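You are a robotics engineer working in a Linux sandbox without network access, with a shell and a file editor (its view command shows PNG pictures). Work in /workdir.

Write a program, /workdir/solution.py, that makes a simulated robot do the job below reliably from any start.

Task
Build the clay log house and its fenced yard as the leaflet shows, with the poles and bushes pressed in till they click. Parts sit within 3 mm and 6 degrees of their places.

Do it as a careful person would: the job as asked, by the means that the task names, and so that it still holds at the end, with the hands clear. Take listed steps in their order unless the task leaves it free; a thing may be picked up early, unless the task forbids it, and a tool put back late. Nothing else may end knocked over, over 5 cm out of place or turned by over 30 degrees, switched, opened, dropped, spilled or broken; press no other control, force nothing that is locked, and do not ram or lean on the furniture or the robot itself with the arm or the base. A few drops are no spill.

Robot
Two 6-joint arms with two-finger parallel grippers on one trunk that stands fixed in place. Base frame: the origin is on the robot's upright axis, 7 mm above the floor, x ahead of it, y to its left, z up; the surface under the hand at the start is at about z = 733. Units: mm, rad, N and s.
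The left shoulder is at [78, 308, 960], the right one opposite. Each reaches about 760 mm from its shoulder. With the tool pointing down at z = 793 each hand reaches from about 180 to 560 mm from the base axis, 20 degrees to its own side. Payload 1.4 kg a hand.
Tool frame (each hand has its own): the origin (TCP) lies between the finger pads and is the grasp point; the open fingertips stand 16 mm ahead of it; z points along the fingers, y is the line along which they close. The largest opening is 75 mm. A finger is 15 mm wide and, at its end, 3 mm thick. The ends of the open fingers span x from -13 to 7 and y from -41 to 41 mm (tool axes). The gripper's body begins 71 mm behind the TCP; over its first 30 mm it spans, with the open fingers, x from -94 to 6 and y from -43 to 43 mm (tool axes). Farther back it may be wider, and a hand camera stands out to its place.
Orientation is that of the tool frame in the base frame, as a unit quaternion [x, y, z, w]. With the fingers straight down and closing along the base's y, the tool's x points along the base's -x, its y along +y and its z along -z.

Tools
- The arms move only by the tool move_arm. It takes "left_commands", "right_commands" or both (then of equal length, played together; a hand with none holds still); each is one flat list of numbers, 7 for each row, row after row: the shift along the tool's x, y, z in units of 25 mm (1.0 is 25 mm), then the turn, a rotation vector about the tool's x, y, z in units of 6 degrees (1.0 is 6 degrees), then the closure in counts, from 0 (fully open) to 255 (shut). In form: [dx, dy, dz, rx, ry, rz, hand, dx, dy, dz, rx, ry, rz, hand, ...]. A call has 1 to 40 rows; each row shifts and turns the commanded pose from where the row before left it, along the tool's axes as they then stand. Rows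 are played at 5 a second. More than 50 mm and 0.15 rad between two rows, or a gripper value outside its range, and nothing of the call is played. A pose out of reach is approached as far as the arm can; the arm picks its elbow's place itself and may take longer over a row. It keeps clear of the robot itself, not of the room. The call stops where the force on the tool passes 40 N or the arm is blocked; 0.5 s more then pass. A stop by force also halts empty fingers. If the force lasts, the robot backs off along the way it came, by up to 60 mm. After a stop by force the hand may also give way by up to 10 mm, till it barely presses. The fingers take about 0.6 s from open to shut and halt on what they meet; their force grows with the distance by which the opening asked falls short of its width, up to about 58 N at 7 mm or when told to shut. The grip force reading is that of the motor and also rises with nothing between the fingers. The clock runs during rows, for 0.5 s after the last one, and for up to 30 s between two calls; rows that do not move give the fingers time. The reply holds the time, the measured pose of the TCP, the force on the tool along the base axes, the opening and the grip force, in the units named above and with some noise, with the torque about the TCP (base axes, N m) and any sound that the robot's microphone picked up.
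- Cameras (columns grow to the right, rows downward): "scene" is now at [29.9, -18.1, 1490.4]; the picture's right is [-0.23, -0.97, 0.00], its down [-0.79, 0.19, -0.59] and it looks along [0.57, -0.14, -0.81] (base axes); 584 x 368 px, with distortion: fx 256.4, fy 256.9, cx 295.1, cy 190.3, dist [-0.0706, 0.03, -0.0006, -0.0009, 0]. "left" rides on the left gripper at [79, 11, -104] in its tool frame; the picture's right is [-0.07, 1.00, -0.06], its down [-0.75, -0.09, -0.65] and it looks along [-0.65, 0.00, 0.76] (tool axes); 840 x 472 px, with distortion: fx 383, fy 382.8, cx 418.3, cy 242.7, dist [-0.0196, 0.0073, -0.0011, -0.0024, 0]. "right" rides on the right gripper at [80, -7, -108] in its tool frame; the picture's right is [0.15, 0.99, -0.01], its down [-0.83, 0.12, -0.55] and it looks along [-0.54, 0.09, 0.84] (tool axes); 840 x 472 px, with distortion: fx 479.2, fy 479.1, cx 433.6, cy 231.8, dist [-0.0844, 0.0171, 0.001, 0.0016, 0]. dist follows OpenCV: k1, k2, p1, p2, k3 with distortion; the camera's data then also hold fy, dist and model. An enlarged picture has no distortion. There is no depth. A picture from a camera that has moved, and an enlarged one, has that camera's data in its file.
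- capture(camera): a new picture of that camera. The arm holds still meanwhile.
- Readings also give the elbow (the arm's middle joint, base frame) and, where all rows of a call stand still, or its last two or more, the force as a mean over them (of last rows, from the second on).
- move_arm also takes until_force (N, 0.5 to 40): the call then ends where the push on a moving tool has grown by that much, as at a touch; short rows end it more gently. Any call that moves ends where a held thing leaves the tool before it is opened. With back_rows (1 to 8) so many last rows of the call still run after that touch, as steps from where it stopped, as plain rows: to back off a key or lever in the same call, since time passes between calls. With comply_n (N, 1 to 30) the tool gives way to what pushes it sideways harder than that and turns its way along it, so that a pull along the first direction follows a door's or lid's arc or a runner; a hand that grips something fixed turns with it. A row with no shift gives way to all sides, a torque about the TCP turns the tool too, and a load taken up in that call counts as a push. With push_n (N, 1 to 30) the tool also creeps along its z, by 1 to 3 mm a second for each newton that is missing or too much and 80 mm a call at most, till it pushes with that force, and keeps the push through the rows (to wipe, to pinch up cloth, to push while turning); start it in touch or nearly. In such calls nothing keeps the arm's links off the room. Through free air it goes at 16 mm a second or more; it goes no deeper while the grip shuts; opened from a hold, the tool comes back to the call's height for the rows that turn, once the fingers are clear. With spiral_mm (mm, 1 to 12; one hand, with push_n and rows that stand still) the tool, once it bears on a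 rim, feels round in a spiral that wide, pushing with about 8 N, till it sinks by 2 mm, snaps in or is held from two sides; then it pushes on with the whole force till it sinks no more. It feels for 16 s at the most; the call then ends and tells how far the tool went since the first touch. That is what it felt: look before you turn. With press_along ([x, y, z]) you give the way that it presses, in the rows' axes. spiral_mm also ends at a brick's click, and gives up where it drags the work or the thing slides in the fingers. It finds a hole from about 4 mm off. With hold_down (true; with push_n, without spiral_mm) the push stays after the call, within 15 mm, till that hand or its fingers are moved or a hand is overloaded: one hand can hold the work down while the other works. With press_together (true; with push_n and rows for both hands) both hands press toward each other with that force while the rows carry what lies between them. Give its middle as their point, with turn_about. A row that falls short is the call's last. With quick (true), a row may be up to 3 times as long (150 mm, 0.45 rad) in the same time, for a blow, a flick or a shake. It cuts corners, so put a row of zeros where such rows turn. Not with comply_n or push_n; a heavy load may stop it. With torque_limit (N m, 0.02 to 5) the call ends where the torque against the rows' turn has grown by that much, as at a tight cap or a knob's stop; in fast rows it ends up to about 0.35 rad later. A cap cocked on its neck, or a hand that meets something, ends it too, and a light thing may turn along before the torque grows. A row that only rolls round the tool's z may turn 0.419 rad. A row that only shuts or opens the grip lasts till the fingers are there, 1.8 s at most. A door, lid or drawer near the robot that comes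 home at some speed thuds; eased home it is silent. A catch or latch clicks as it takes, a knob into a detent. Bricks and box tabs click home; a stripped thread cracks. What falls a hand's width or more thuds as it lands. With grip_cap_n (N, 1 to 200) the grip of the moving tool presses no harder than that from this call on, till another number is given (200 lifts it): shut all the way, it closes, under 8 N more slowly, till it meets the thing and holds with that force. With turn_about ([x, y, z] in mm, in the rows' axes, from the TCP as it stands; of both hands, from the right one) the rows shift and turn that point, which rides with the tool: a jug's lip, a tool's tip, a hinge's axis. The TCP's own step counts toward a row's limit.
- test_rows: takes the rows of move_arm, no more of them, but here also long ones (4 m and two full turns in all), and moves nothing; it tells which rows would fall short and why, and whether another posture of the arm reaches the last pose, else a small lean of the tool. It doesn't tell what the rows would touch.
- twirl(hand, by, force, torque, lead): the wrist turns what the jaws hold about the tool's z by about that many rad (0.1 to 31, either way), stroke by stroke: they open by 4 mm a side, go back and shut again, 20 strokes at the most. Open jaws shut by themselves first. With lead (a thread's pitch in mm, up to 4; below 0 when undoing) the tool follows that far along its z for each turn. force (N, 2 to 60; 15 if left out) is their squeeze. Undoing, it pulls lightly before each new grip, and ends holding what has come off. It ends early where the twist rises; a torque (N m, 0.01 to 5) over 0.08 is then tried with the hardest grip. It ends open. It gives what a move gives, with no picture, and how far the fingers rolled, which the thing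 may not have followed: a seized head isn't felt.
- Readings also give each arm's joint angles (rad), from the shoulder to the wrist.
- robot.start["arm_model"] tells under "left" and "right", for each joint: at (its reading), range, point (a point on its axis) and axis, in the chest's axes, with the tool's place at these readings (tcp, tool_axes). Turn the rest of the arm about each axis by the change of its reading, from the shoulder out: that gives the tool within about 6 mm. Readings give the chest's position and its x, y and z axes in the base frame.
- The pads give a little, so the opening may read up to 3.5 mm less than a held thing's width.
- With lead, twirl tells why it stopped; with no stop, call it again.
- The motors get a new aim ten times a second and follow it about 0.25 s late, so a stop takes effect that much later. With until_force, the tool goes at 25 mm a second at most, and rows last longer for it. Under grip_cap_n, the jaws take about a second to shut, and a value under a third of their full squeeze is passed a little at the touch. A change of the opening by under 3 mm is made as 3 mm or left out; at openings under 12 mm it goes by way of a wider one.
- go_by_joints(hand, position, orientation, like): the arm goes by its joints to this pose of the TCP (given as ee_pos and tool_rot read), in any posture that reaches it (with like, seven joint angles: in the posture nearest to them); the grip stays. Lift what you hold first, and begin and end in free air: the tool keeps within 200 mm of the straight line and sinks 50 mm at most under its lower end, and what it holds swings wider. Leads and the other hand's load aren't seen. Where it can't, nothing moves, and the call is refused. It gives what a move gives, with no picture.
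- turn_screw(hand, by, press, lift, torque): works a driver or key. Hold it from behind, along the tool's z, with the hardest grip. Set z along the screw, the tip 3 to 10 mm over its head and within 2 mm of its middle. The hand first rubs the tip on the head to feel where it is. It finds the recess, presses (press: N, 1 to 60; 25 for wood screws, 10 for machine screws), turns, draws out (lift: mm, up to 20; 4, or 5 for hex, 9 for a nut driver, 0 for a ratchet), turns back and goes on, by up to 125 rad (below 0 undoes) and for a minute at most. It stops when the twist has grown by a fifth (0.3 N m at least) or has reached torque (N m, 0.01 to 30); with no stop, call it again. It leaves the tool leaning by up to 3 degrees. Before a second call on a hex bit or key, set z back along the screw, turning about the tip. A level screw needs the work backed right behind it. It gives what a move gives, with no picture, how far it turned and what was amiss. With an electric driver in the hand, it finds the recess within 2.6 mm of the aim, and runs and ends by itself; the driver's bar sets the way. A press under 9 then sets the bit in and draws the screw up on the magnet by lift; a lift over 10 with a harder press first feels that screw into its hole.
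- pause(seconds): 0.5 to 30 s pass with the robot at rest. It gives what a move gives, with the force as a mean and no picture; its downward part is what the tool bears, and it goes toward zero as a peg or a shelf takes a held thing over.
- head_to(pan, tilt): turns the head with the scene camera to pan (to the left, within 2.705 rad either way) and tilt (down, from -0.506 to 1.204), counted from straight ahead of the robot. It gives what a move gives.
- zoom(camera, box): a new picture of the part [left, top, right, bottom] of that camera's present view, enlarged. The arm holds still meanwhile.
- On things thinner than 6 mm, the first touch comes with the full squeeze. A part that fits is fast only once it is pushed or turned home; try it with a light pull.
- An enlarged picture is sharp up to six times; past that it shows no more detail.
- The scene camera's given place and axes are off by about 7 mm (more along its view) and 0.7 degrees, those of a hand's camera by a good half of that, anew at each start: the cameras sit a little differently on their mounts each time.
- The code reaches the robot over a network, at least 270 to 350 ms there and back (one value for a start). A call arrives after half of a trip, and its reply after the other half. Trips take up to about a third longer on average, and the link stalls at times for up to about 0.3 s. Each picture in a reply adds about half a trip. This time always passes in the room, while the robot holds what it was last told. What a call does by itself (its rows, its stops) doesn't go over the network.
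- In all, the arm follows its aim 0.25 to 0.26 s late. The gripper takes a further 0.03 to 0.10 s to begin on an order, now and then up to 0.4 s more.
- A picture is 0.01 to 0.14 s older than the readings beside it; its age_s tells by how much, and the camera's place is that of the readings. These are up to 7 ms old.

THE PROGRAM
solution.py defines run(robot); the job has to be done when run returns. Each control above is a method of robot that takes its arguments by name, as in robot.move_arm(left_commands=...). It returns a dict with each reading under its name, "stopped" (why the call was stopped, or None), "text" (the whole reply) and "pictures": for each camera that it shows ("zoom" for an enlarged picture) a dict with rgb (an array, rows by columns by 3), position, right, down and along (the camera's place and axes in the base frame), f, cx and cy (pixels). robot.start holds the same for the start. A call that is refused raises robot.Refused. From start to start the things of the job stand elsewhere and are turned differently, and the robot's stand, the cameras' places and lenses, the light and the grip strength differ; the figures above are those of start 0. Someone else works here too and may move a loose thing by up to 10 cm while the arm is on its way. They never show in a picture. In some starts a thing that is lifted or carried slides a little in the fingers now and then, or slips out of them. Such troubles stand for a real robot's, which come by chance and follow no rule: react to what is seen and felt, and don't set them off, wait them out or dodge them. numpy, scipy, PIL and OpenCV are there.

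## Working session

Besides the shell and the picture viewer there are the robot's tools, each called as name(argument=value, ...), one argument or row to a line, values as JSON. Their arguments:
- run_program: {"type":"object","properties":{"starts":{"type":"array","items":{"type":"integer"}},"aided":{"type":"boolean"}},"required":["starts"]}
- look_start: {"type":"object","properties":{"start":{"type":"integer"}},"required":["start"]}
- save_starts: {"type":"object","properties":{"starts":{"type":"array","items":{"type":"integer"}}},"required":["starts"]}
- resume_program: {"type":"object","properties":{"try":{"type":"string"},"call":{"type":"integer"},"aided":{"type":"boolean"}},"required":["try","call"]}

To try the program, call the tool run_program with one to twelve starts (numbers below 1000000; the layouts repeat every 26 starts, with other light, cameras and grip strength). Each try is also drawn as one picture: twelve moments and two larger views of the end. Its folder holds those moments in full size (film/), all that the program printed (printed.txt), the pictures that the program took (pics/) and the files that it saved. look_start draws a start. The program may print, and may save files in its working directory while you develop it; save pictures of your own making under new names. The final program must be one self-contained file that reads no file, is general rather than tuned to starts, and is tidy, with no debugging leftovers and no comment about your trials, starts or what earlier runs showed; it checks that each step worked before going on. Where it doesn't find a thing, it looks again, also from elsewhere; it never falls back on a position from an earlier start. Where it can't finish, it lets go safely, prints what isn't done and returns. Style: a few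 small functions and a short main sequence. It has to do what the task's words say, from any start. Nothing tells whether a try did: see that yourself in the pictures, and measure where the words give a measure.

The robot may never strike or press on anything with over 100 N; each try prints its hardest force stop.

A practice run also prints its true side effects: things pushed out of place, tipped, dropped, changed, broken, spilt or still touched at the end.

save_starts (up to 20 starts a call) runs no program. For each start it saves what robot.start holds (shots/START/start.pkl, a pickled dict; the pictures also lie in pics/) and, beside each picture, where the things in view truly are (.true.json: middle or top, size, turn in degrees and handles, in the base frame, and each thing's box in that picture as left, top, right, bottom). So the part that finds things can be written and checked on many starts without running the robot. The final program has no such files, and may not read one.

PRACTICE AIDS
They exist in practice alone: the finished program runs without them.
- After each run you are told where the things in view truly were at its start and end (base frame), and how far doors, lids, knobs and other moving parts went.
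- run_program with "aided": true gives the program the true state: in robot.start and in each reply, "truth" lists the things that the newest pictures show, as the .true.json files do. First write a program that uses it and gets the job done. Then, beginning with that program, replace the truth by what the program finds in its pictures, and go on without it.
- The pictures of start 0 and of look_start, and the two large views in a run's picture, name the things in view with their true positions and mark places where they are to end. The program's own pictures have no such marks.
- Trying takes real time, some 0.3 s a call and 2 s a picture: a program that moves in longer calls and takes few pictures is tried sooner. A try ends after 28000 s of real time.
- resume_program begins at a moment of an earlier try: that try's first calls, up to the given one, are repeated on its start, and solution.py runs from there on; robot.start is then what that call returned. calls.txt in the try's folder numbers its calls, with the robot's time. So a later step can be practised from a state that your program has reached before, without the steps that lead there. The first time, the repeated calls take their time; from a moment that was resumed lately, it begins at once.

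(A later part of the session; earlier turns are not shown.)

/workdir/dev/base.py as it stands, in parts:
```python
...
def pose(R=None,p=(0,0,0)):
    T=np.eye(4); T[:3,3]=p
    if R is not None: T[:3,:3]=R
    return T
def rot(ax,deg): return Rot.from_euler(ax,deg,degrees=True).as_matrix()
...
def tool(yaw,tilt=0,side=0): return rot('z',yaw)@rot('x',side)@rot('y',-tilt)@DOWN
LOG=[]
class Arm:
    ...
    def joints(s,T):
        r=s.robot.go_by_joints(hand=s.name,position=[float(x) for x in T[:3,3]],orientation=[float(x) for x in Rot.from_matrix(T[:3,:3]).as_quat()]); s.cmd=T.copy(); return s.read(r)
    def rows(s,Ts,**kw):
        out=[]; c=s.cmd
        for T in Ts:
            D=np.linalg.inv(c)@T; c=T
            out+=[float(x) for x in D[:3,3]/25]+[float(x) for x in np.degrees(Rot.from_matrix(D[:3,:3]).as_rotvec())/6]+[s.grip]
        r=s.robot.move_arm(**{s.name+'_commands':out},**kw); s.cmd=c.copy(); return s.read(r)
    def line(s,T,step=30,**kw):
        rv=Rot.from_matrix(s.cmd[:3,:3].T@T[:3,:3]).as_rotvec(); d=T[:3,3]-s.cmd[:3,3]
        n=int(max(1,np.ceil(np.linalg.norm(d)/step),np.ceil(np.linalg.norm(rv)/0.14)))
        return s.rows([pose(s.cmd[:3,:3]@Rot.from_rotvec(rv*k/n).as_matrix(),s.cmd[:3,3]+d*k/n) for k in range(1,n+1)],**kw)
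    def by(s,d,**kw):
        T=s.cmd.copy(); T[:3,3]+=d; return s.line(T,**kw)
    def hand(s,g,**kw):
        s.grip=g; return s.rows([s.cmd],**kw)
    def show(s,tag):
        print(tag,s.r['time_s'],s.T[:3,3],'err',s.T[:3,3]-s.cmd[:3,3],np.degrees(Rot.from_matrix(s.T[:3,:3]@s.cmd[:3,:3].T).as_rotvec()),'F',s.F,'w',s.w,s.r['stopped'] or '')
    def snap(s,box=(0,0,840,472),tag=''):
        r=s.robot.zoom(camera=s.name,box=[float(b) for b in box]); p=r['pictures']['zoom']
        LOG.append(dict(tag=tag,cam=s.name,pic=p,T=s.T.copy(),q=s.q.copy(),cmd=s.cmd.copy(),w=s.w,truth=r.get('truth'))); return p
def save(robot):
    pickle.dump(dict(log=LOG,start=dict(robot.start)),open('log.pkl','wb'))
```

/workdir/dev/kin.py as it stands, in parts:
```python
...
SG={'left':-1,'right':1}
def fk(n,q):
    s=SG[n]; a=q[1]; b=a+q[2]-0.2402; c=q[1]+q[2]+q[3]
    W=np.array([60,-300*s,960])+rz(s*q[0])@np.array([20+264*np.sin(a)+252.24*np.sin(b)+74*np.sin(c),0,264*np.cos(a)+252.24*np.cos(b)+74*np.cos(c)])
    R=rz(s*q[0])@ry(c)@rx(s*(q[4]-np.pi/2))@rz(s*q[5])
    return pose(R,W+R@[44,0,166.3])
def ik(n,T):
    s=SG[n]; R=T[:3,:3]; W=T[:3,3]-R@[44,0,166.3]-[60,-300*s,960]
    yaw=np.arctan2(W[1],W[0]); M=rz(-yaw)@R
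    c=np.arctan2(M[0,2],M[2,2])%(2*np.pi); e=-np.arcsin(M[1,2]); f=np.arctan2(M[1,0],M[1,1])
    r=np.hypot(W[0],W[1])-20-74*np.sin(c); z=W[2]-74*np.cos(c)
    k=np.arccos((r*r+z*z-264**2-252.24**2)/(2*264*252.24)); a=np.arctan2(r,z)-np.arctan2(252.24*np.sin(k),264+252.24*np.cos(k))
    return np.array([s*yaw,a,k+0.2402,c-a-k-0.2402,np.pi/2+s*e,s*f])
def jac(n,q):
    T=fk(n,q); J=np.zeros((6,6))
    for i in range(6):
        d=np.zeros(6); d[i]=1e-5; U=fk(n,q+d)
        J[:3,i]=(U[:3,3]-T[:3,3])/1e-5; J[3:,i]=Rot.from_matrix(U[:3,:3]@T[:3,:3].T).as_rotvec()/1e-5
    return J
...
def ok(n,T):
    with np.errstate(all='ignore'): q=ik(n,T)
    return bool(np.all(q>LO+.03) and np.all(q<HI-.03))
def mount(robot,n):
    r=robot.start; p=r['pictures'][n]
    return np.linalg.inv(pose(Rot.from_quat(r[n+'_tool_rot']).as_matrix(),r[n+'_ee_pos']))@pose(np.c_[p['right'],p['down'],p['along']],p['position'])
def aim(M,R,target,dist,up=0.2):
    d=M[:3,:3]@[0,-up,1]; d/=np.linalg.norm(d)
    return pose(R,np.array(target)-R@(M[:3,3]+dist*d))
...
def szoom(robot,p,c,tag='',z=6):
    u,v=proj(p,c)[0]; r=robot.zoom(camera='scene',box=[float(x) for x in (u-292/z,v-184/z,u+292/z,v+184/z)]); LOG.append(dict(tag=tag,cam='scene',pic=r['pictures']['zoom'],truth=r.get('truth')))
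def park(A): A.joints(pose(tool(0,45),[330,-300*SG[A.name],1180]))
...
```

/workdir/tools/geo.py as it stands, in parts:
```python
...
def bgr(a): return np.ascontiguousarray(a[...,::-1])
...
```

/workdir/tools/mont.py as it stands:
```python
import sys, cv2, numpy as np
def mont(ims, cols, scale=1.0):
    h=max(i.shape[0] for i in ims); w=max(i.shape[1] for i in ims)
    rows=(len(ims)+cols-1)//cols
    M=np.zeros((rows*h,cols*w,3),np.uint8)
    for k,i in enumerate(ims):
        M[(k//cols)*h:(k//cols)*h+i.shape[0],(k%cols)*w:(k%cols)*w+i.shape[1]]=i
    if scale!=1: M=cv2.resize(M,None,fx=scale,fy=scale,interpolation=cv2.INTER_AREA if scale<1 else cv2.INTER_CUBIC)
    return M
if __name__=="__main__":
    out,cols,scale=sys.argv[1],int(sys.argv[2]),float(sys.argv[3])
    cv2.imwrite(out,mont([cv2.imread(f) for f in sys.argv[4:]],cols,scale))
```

View /workdir/v/a.png

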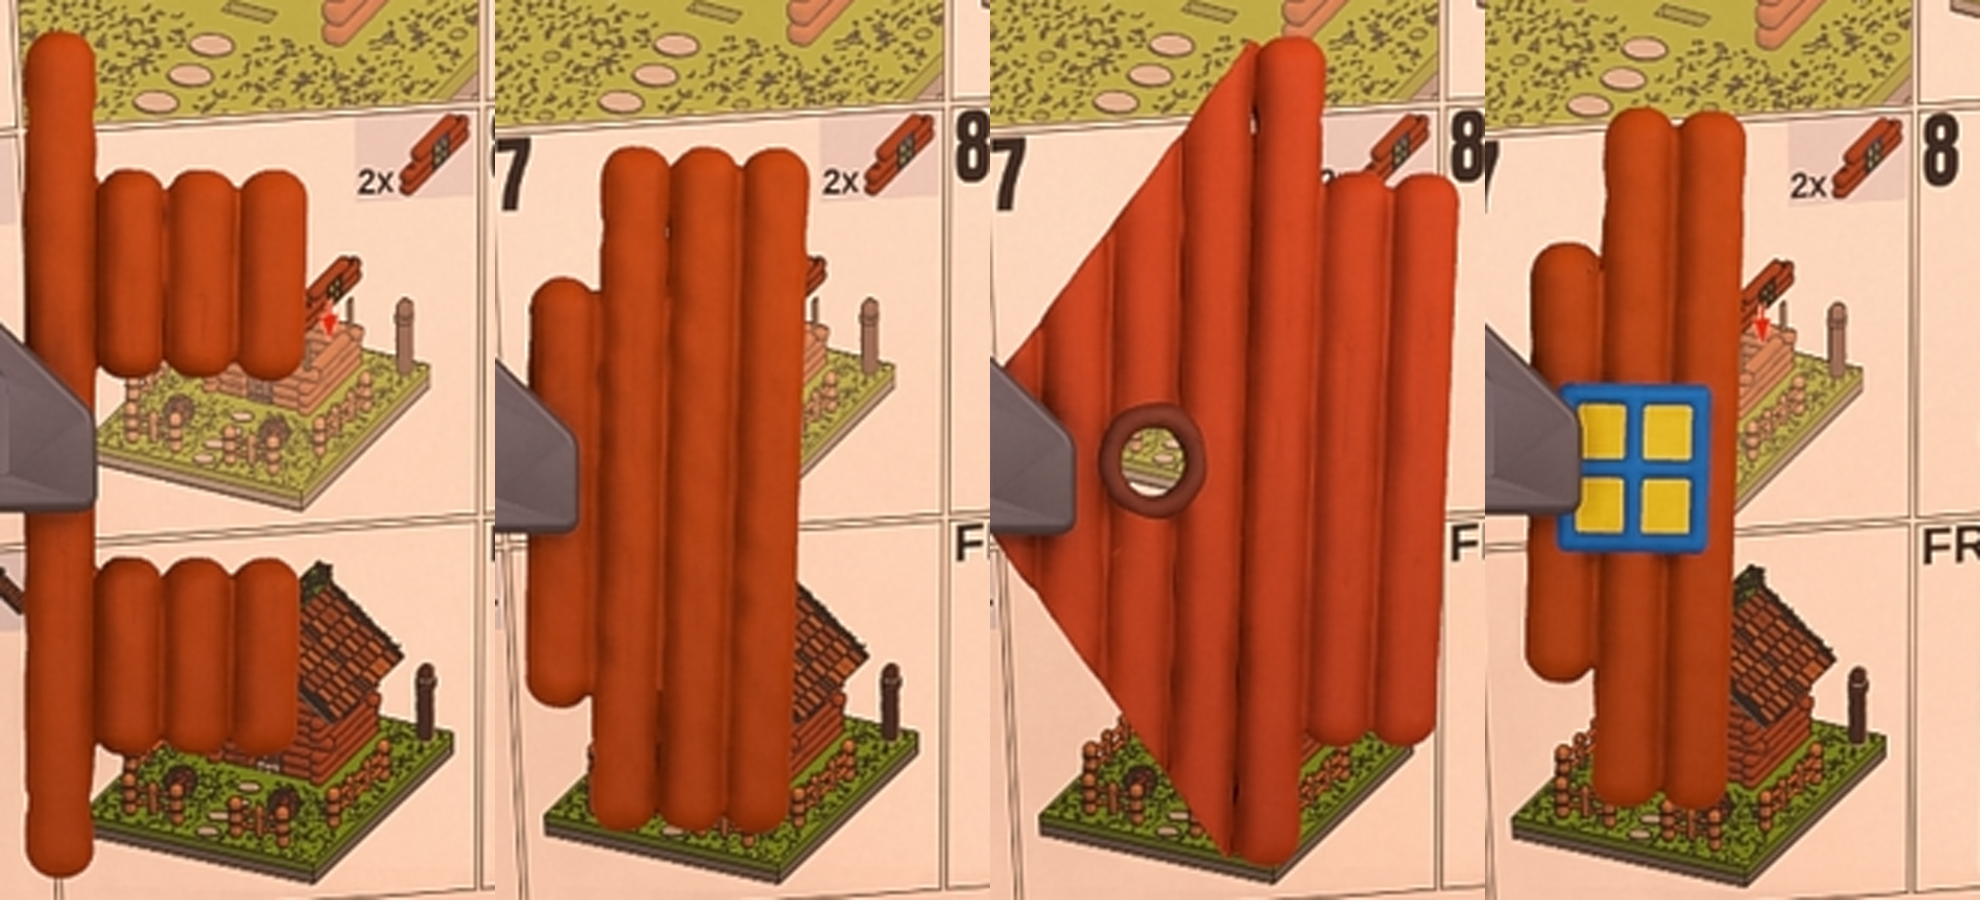

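View /workdir/v/b.png

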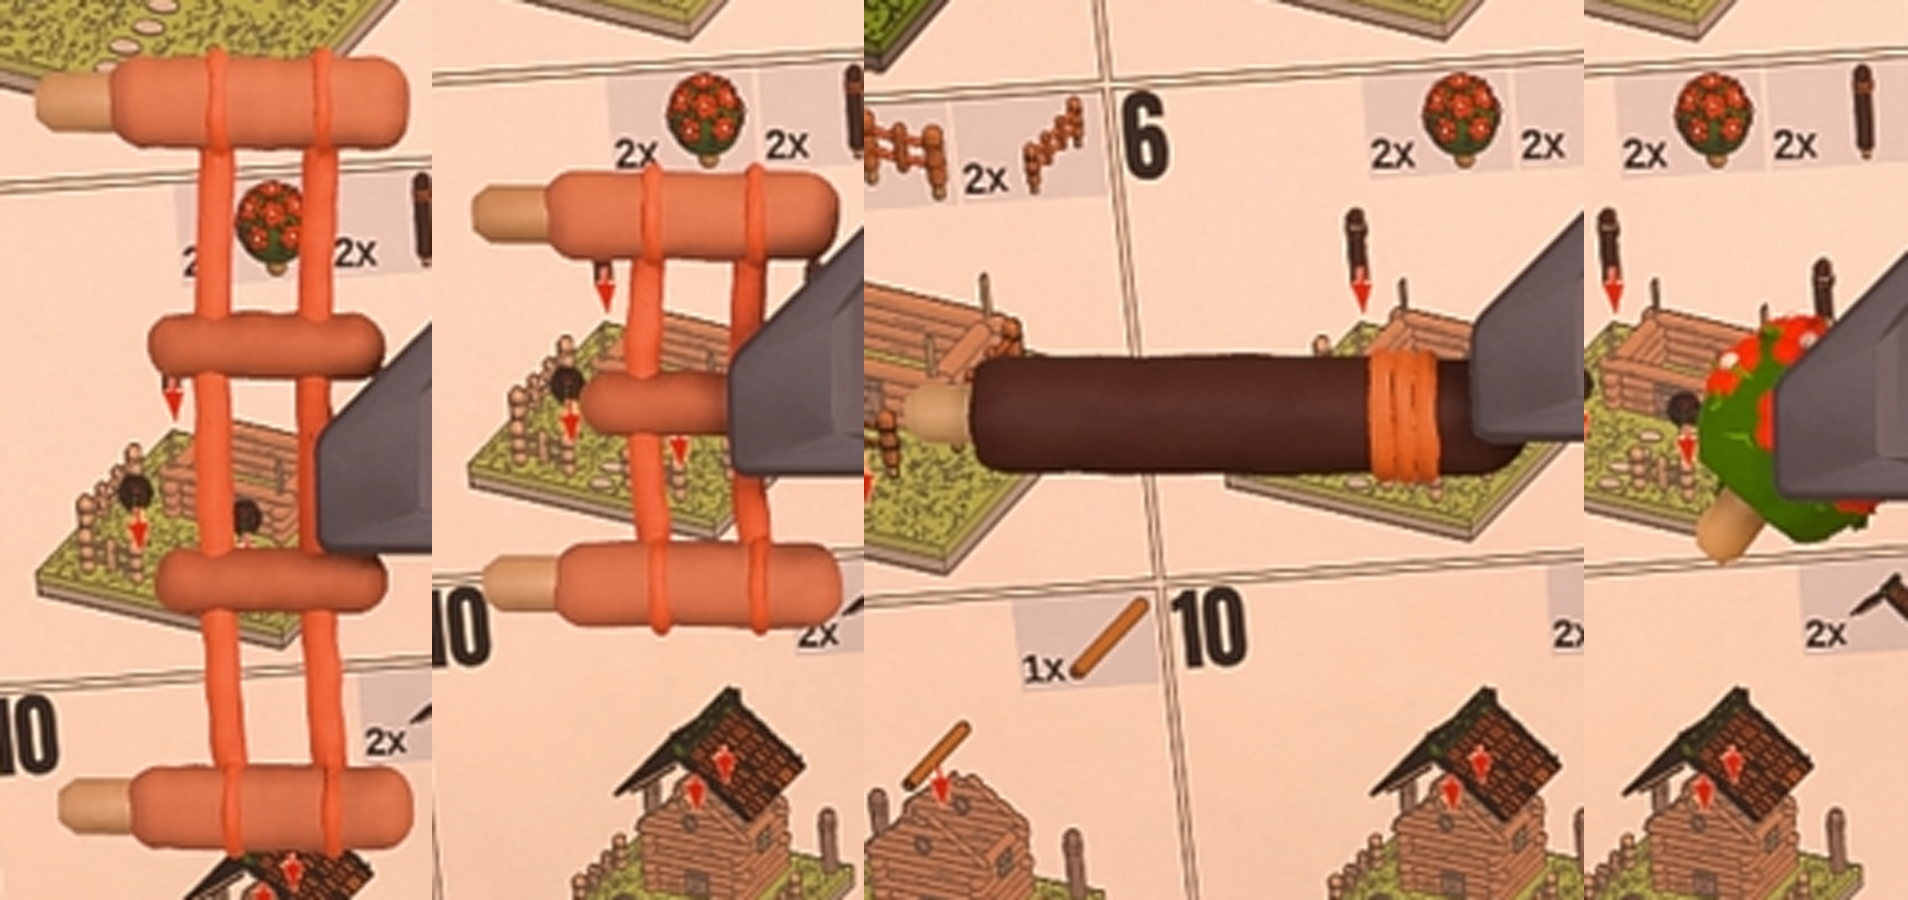

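```bash
cd /workdir && cat > dev/e8.py <<'EOF'
KJ=np.array([80,80,80,10,10,10.])
def ff(A,T,F):
    q=ik(A.name,T); return fk(A.name,q+jac(A.name,q)[:3].T@np.array(F)/1000/KJ)
def drag(A,d,F):
    T=A.cmd.copy(); d=np.array(d,float); u=d/np.linalg.norm(d); n=int(np.linalg.norm(d)/8)
    Ts=[ff(A,T,u*F*k/5) for k in range(1,6)]+[ff(A,pose(T[:3,:3],T[:3,3]+d*k/n),u*F) for k in range(1,n+1)]
    A.rows(Ts); A.show('dragged'); U=pose(T[:3,:3],T[:3,3]+d); print('  vs nominal',A.T[:3,3]-U[:3,3],np.degrees(Rot.from_matrix(A.T[:3,:3]@U[:3,:3].T).as_rotvec()))
    A.line(A.T.copy(),step=15); A.show('relaxed')
def run(robot):
    try: go(robot)
    finally: save(robot)
def go(robot):
    R=Arm(robot,'right'); L=Arm(robot,'left')
    for A in (R,L): park(A)
    robot.head_to(pan=0,tilt=1.05)
    def look():
        r=robot.capture(camera='scene'); return r['pictures']['scene'],list(r['truth'])
    def get(th,n): return min([t for t in th if n in t['name']],key=lambda t:t['centre'][0])
    def grab(A,T):
        U=T.copy(); U[2,3]+=70
        A.hand(110); A.joints(U); A.line(T,step=12); A.hand(255); print('w',A.w)
    def leave(A): A.hand(110); A.by([-5,0,70]); park(A)
    p,th=look(); t=get(th,'lawn'); W=pose(rot('z',t['yaw']),np.array(t['centre'])-[0,0,21])
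    grab(L,pose(tool(-28,20),(W@[-42,5,22,1])[:3]+[8,-4,0])); drag(L,[-150,0,0],8); leave(L)
    p,th=look(); print(get(th,'lawn'))
    t=get(th,'window'); grab(L,pose(tool((t['yaw']+90)%180-90),np.r_[t['centre'][:2],t['foot_top_z'][1]-6])); drag(L,[-70,0,0],3); leave(L)
    t=get(th,'short'); grab(R,pose(tool((t['yaw']+90)%180-90),np.r_[t['centre'][:2],t['foot_top_z'][1]-10])); drag(R,[-90,-40,0],3); leave(R)
    p,th=look(); t=get(th,'roof'); print(t); A=R; n='right'
    T=pose(tool((t['yaw']+180)%180-90,10),np.r_[t['centre'][:2],t['foot_top_z'][1]+0]); grab(R,T); A.snap(tag='own0'); A.by([-10,0,60]); A.snap(tag='own'); U=A.cmd.copy(); A.by([-80,0,60]); V=A.cmd.copy()
    P=np.array([440,0,1120.]); v=P-p['position']; v/=np.linalg.norm(v)
    z=np.array([0,SG[n]*1.,0]); z-=v*(v@z); y=-v*SG[n]; F=pose(np.c_[np.cross(y,z),y,z],P)
    for a in (0,45,90,135,-45,-90):
        G=F@pose(rot('z',-a))
        if ok(n,G): A.joints(G); szoom(robot,p,P+z*30,'roof %d'%a,4.5); LOG[-1]['T']=A.T
    A.joints(F); L.joints(aim(mount(robot,'left'),tool(-70,40),P+z*30,170)); L.snap(tag='under'); park(L)
    A.joints(V); A.line(U); A.line(T,step=10); leave(A)
EOF
cat dev/base.py dev/kin.py dev/e8.py > solution.py
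```

```text
(no output)
```

run_program(
  starts=[1],
  aided=true,
)

```text
start 1: the program crashed; ended at 84 s after 54 calls; force stops 0; side effects: lh roof0 is still touched; picture: runs/019_start1/film.png
truly, at the start (base frame, mm): log house lawn middle [525.0, 14.0, 784.0], turned -92.0 degrees; lower side wall middle [490.0, 249.0, 768.0], turned -84.0 degrees; lower side wall middle [477.0, 384.0, 768.0], turned -84.0 degrees; doorway wall middle [420.0, 370.0, 768.0], turned 95.0 degrees; plain end wall middle [433.0, 243.0, 768.0], turned 96.0 degrees; window wall middle [375.0, 237.0, 763.0], turned -84.0 degrees; window wall middle [361.0, 372.0, 763.0], turned 96.0 degrees; log gable middle [535.0, 390.0, 782.0], turned 96.0 degrees; log gable middle [548.0, 254.0, 782.0], turned 96.0 degrees; plank door middle [540.0, -409.0, 767.0], turned 95.0 degrees; ridge beam middle [460.0, -409.0, 763.0], turned -118.0 degrees; roof half middle [575.0, -225.0, 790.0], turned 86.0 degrees; roof half middle [635.0, -370.0, 783.0], turned 157.0 degrees; long fence middle [523.0, -217.0, 770.0], turned 95.0 degrees; long fence middle [532.0, -321.0, 770.0], turned 95.0 degrees; short fence middle [467.0, -204.0, 770.0], turned 95.0 degrees
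truly, at the end (base frame, mm): log house lawn middle [420.0, 19.0, 784.0], turned -70.0 degrees; lower side wall middle [434.0, 253.0, 768.0], turned -82.0 degrees; lower side wall middle [416.0, 388.0, 768.0], turned -82.0 degrees; doorway wall middle [360.0, 372.0, 768.0], turned 97.0 degrees; plain end wall middle [376.0, 246.0, 768.0], turned 98.0 degrees; window wall middle [319.0, 238.0, 763.0], turned -82.0 degrees; window wall middle [301.0, 373.0, 763.0], turned 97.0 degrees; log gable middle [474.0, 396.0, 782.0], turned 98.0 degrees; log gable middle [492.0, 261.0, 782.0], turned 98.0 degrees; plank door middle [465.0, -437.0, 767.0], turned 98.0 degrees; ridge beam middle [385.0, -441.0, 763.0], turned -115.0 degrees; roof half middle [444.0, 36.0, 1094.0], turned 179.0 degrees; roof half middle [611.0, -382.0, 783.0], turned 173.0 degrees; long fence middle [438.0, -246.0, 770.0], turned 98.0 degrees; long fence middle [453.0, -350.0, 770.0], turned 99.0 degrees; short fence middle [382.0, -237.0, 770.0], turned 97.0 degrees
6.79] [ 0.88 -6.39  0.3 ] F [ 4.6 -0.2  6.7] w 10.0 
  vs nominal [5.9 1.4 4.2] [ 0.54 -0.95  1.22]
relaxed 34.3 [299.1 373.3 775.6] err [ 2.2 -0.1  0.4] [ 0.11 -0.4  -0.16] F [-1.1 -0.7  1.7] w 10.0 
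w 8.1
dragged 49.3 [ 382.6 -242.8  786.2] err [29.16  6.07 10.3 ] [ 1.06 -5.88  0.42] F [6.8 1.9 3.7] w 8.1 
  vs nominal [5.6 1.2 6.2] [-0.2 -0.9  1. ]
relaxed 50.7 [ 383.8 -241.3  786.7] err [1.2 1.5 0.5] [ 0.18 -0.31  0.16] F [0.  0.  0.6] w 8.1 
{'name': 'roof half', 'centre': [491.0, -252.0, 790.0], 'size': [126.0, 50.0, 63.0], 'yaw': 89.0, 'tilt': 0, 'foot_top_z': [758.0, 821.0]}
w 11.1
refused it found no way there; nothing moved
refused it found no way there; nothing moved
solution.py:56: RuntimeWarning: invalid value encountered in arccos
  k=np.arccos((r*r+z*z-264**2-252.24**2)/(2*264*252.24)); a=np.arctan2(r,z)-np.arctan2(252.24*np.sin(k),264+252.24*np.cos(k))
Traceback (most recent call last):
  File "solution.py", line 92, in _joints
    try: return _j(A,T)
                ~~^^^^^
  File "solution.py", line 20, in joints
    r=s.robot.go_by_joints(hand=s.name,position=[float(x) for x in T[:3,3]],orientation=[float(x) for x in Rot.from_matrix(T[:3,:3]).as_quat()]); s.cmd=T.copy(); return s.read(r)
Refused: it found no way there; nothing moved

During handling of the above exception, another exception occurred:

Traceback (most recent call last):
  File "solution.py", line 104, in run
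    try: go(robot)
         ~~^^^^^^^
  File "solution.py", line 129, in go
    A.joints(F); L.joints(aim(mount(robot,'left'),tool(-70,40),P+z*30,170)); L.snap(tag='under'); park(L)
                 ~~~~~~~~^^^^^^^^^^^^^^^^^^^^^^^^^^^^^^^^^^^^^^^^^^^^^^^^^^
  File "solution.py", line 93, in _joints
    except A.robot.Refused as e: print('refused',e); sweep(A,T)
                                                     ~~~~~^^^^^
  File "solution.py", line 84, in sweep
    a,b=ik(A.name,A.cmd),ik(A.name,T); n=int(np.ceil(np.abs(b-a).sum()/0.12))+1
                                         ~~~^^^^^^^^^^^^^^^^^^^^^^^^^^^^^^^^^
ValueError: cannot convert float NaN to integer
```

```bash
cd /workdir && head -8 runs/019_start1/printed.txt; python3 -c "
import sys; sys.path.insert(0,'tools')
from geo import *
D=pickle.load(open('runs/019_start1/log.pkl','rb'))['log']
print([d['tag'] for d in D])
ims=[cv2.resize(bgr(d['pic']['rgb']),None,fx=600/d['pic']['rgb'].shape[1],fy=600/d['pic']['rgb'].shape[1]) for d in D]
cv2.imwrite('v/a.png',mont(ims,3,1))
"
```

```text
w 2.2
dragged 16.5 [420.8  52.6 791.4] err [ 87.12 -12.83  20.32] [ -3.94 -17.95   3.08] F [13.7  0.5  1.6] w 2.2 
  vs nominal [31.34  0.8   6.4 ] [-0.72 -6.09  1.56]
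relaxed 18.8 [419.5  53.5 792.3] err [-1.3  0.9  0.9] [-0.21  0.55  0.42] F [ 1.3  0.3 -0.1] w 2.2 
{'name': 'log house lawn', 'centre': [420.0, 19.0, 784.0], 'size': [190.0, 200.0, 78.0], 'yaw': -70.0, 'tilt': 0, 'foot_top_z': [745.0, 823.0]}
w 10.0
dragged 32.9 [296.9 373.4 775.2] err [32.45  3.01  6.79] [ 0.88 -6.39  0.3 ] F [ 4.6 -0.2  6.7] w 10.0 
  vs nominal [5.9 1.4 4.2] [ 0.54 -0.95  1.22]
['own0', 'own', 'roof 0', 'roof 45', 'roof 90', 'roof 135', 'roof -45']
```

View /workdir/v/a.png

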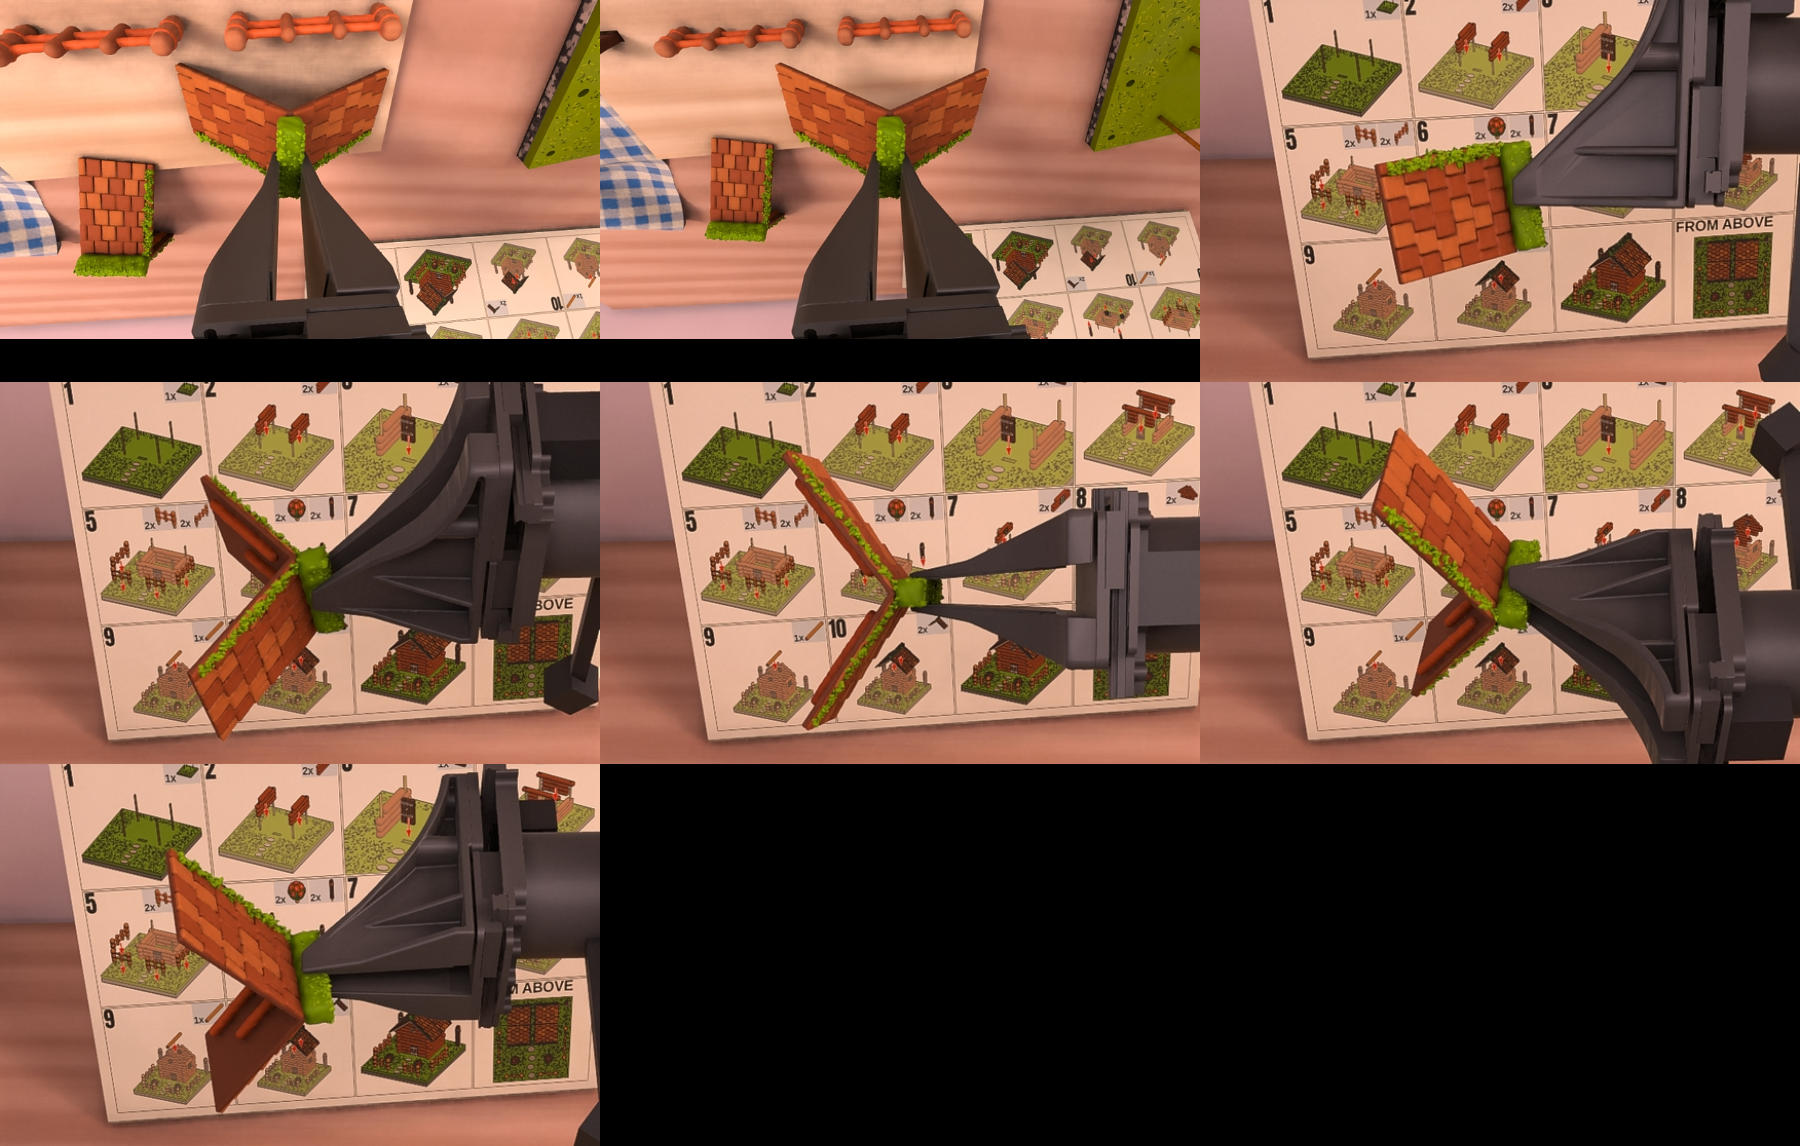

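```bash
cd /workdir && python3 -c "
import sys; sys.path.insert(0,'tools')
from geo import *
D={d['tag']:d for r in (17,18,19) for d in pickle.load(open(f'runs/0{r}_start1/log.pkl','rb'))['log']}
ims=[]
for t,x,y in (('roof 45',175,70),('roof 90',165,55),('roof 135',160,35),('roof -45',150,65)):
    ims.append(cv2.resize(bgr(D[t]['pic']['rgb'])[y:y+290,x:x+170],None,fx=2.8,fy=2.8,interpolation=cv2.INTER_CUBIC))
a=np.hstack(ims)
ims=[]
for t,x,y,w,h,s in (('show plank',205,155,110,85,4.5),('edge plank',220,155,110,85,4.5),('own plain',670,0,170,255,1.5),('pre log gable',280,60,300,300,1.275)):
    ims.append(cv2.resize(bgr(D[t]['pic']['rgb'])[y:y+h,x:x+w],None,fx=s,fy=s,interpolation=cv2.INTER_CUBIC)[:380])
b=np.hstack(ims); b=np.pad(b,((0,0),(0,a.shape[1]-b.shape[1]),(0,0)))
cv2.imwrite('v/a.png',(np.vstack([a,b])/255)**.75*255)
"
```

```text
[ WARN:0@0.194] global loadsave.cpp:1063 imwrite_ Unsupported depth image for selected encoder is fallbacked to CV_8U.
```

View /workdir/v/a.png

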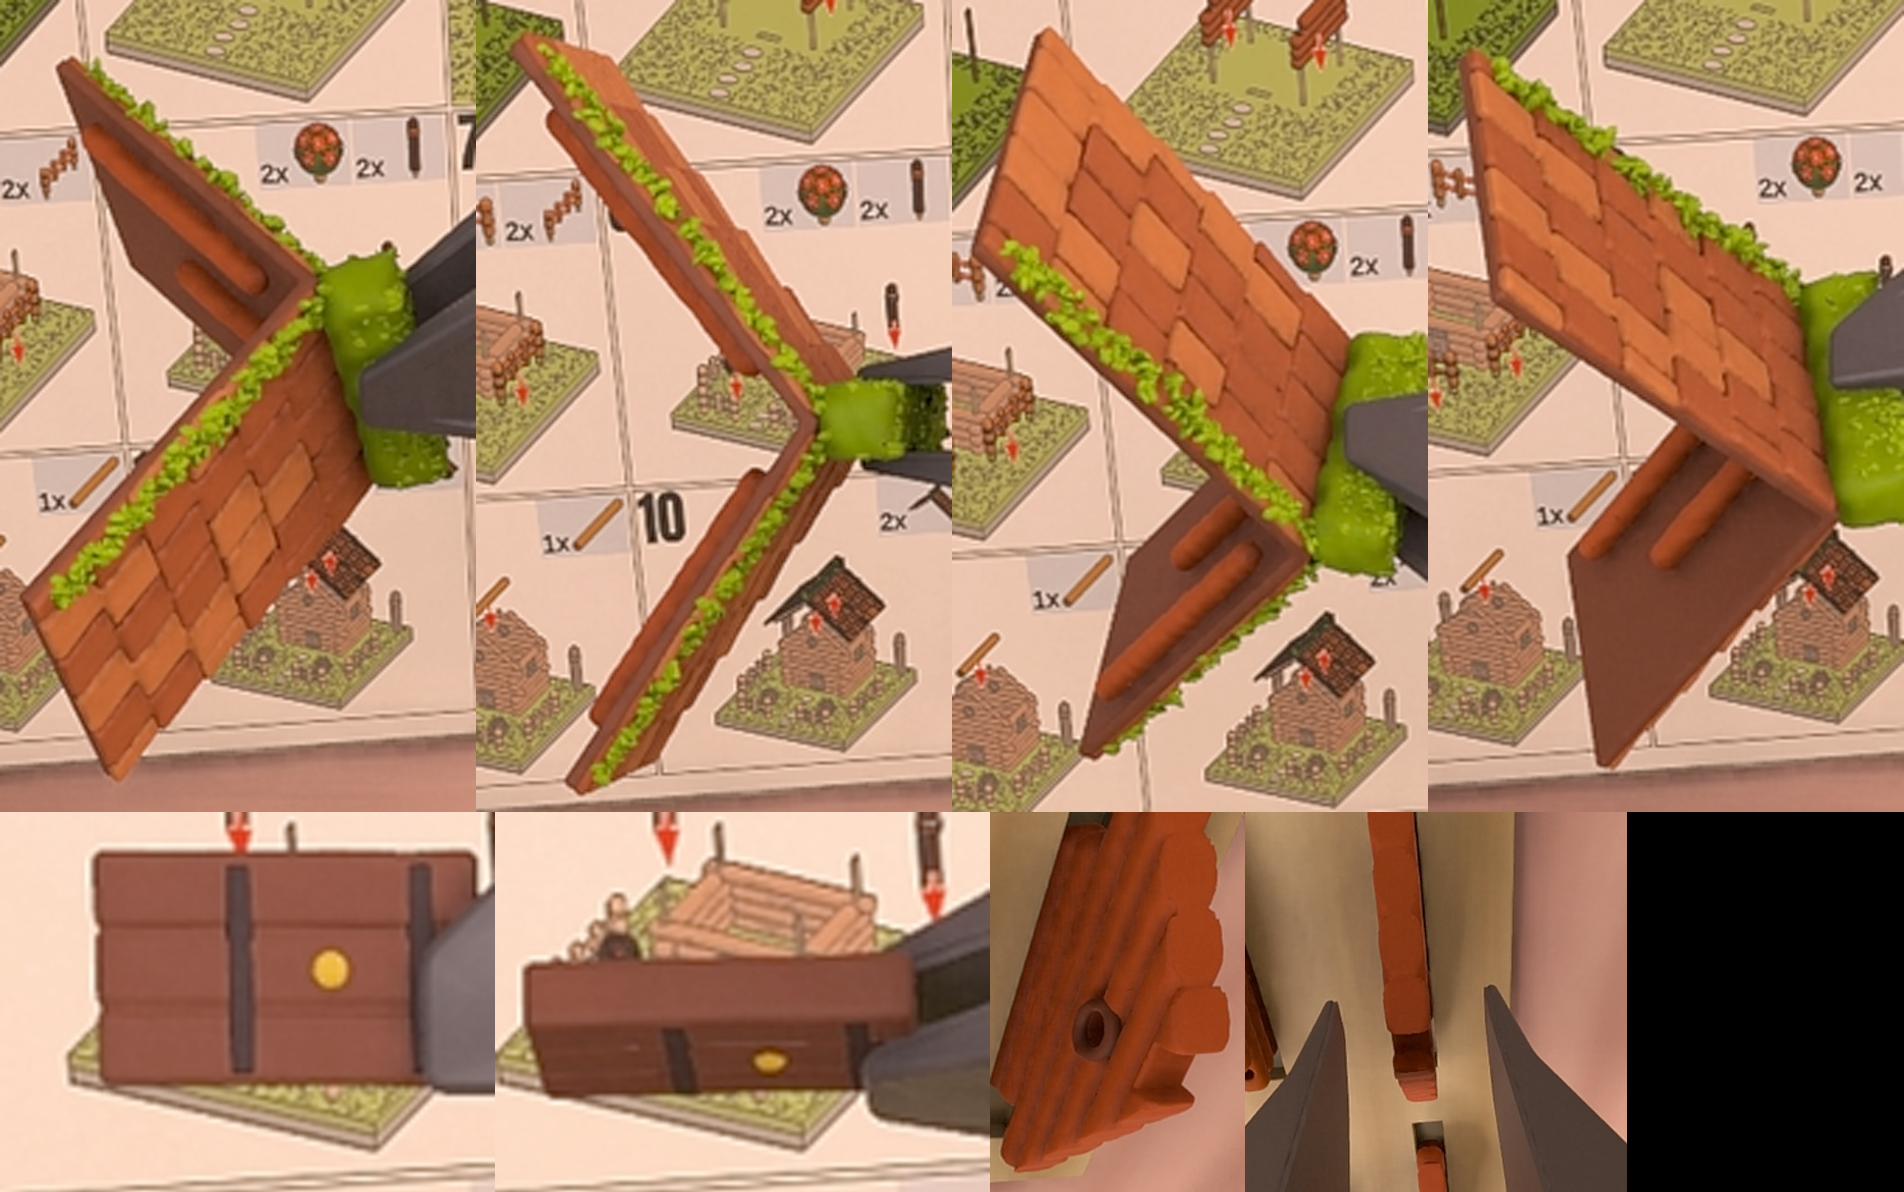

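```bash
cd /workdir && python3 -c "
import sys; sys.path.insert(0,'tools')
from geo import *
np.set_printoptions(precision=6)
D=pickle.load(open('runs/013_start9/log.pkl','rb'))
for d in D['log'][8:11]:
    print({k:v for k,v in d['pic'].items() if k!='rgb'}); print(d.get('T'),d.get('q'))
print({k:v for k,v in D['start']['pictures']['left'].items() if k!='rgb'})
print(D['start']['text'][:300])
"; tail -5 runs/019_start1/calls.txt | cut -c1-300; cat dev/e6.py | head -40
```

```text
{'position': array([349.5, -78. , 953.1]), 'right': array([-0.423 ,  0.9055, -0.0336]), 'down': array([0.62  , 0.3163, 0.7181]), 'along': array([ 0.6609,  0.283 , -0.6951]), 'f': 396.2, 'cx': 433.4, 'cy': 229.9, 'age_s': 0.028}
[[ -0.92278   -0.341966   0.177583 440.9     ]
 [ -0.336754   0.9397     0.059667 -37.3     ]
 [ -0.187279  -0.004742  -0.982295 863.2     ]
 [  0.         0.         0.         1.      ]] [0.599 0.81  0.    1.138 1.012 1.623 0.246]
{'position': array([349.7, -77.7, 947.9]), 'right': array([-0.4234,  0.9053, -0.0331]), 'down': array([0.6176, 0.3152, 0.7206]), 'along': array([ 0.6628,  0.2847, -0.6926]), 'f': 396.2, 'cx': 433.4, 'cy': 229.9, 'age_s': 0.051}
[[ -0.92242   -0.34193    0.179511 441.      ]
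 [ -0.336663   0.939711   0.060002 -37.4     ]
 [ -0.189205  -0.005087  -0.981924 858.      ]
 [  0.         0.         0.         1.      ]] [0.599 0.812 0.    1.154 0.991 1.623 0.246]
{'position': array([348.6, -78.5, 949. ]), 'right': array([-0.4208,  0.9065, -0.0346]), 'down': array([0.6282, 0.3187, 0.7099]), 'along': array([ 0.6545,  0.2769, -0.7035]), 'f': 396.2, 'cx': 433.4, 'cy': 229.9, 'age_s': 0.044}
[[ -0.925651  -0.33775    0.170571 439.7     ]
 [ -0.333477   0.94121    0.054    -38.7     ]
 [ -0.178782  -0.006896  -0.983865 858.8     ]
 [  0.         0.         0.         1.      ]] [0.599 0.817 0.    1.143 1.009 1.623 0.248]
{'position': array([ 191.6,  438.2, 1080.1]), 'right': array([-0.0187,  0.9998,  0.0021]), 'down': array([0.8275, 0.0143, 0.5613]), 'along': array([ 0.5612,  0.0121, -0.8277]), 'f': 429.5, 'cx': 410.5, 'cy': 239.8, 'fy': 430.3, 'dist': array([-0.0371,  0.0078, -0.0011, -0.0016,  0.    ]), 'model': 'radial', 'age_s': 0.043}
time_s: 0.0
left_ee_pos: [279.8, 433.2, 969.6]
left_tool_rot: [-0.002, 1.0, 0.006, -0.008]
left_wrist_force: [0.0, -0.2, 0.2]
left_torque: [0.03, 0.04, -0.01]
left_grip_width: 74.9
left_gripper_force: 0.0
left_joint angles: [-0.459, 0.098, 0.0, 1.768, 1.285, 1.588, -0.456]
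left_elbow: [100.9, 319.9,
48 72.6 s go_by_joints
49 72.9 s zoom
50 81.4 s move_arm
51 81.8 s zoom
52 83.2 s go_by_joints
def run(robot):
    A=Arm(robot,'right'); rng=np.random.default_rng(0); n='right'
    T=pose(tool(0,0),[340,-20,860]); A.joints(T)
    q=ik(n,T); dq=np.linalg.solve(jac(n,q),[0,0,-1,0,0,0]); s=np.where(dq>=-1e-6,1,-1)
    W=np.array([0,0,0,1,1,1])
    for name,mask,seq in (('wstep50',W,(.05,.05,0)),('wramp',W,(.04,.04,.03,.02,.01,0)),('wosc',W,(.04,-.035,.03,-.02,.01,0))):
        E=[];Q=[]; q0=q6(A.q)
        for k in range(7):
            q1=np.where(W,q+rng.uniform(-.01,.01,6),q0)
            A.rows([fk(n,q1-s*a*mask) for a in seq]); E.append(A.T[:3,3]-A.cmd[:3,3]); Q.append((q6(A.q)-q1)*1000)
        p=A.T[:3,3].copy(); A.read(robot.pause(seconds=1))
        print(name,np.mean(E,0),np.std(E,0),np.round(np.mean(Q,0)),np.round(np.std(Q,0),1),'creep',A.T[:3,3]-p)
    for j in (0,1,2,3,4):
        q1=q6(A.q); out=[]; q0=q1.copy(); tt=[]
        for k in range(14):
            q1[j]+=.003; A.rows([fk(n,q1)]); out.append(round((q6(A.q)-q0)[j]*1000)); tt.append(round(-taus(A)[j]/[80,80,80,10,10,10][j]*1000))
        print('joint',j,out,tt,np.round((q6(A.q)-q0)*1000))
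```

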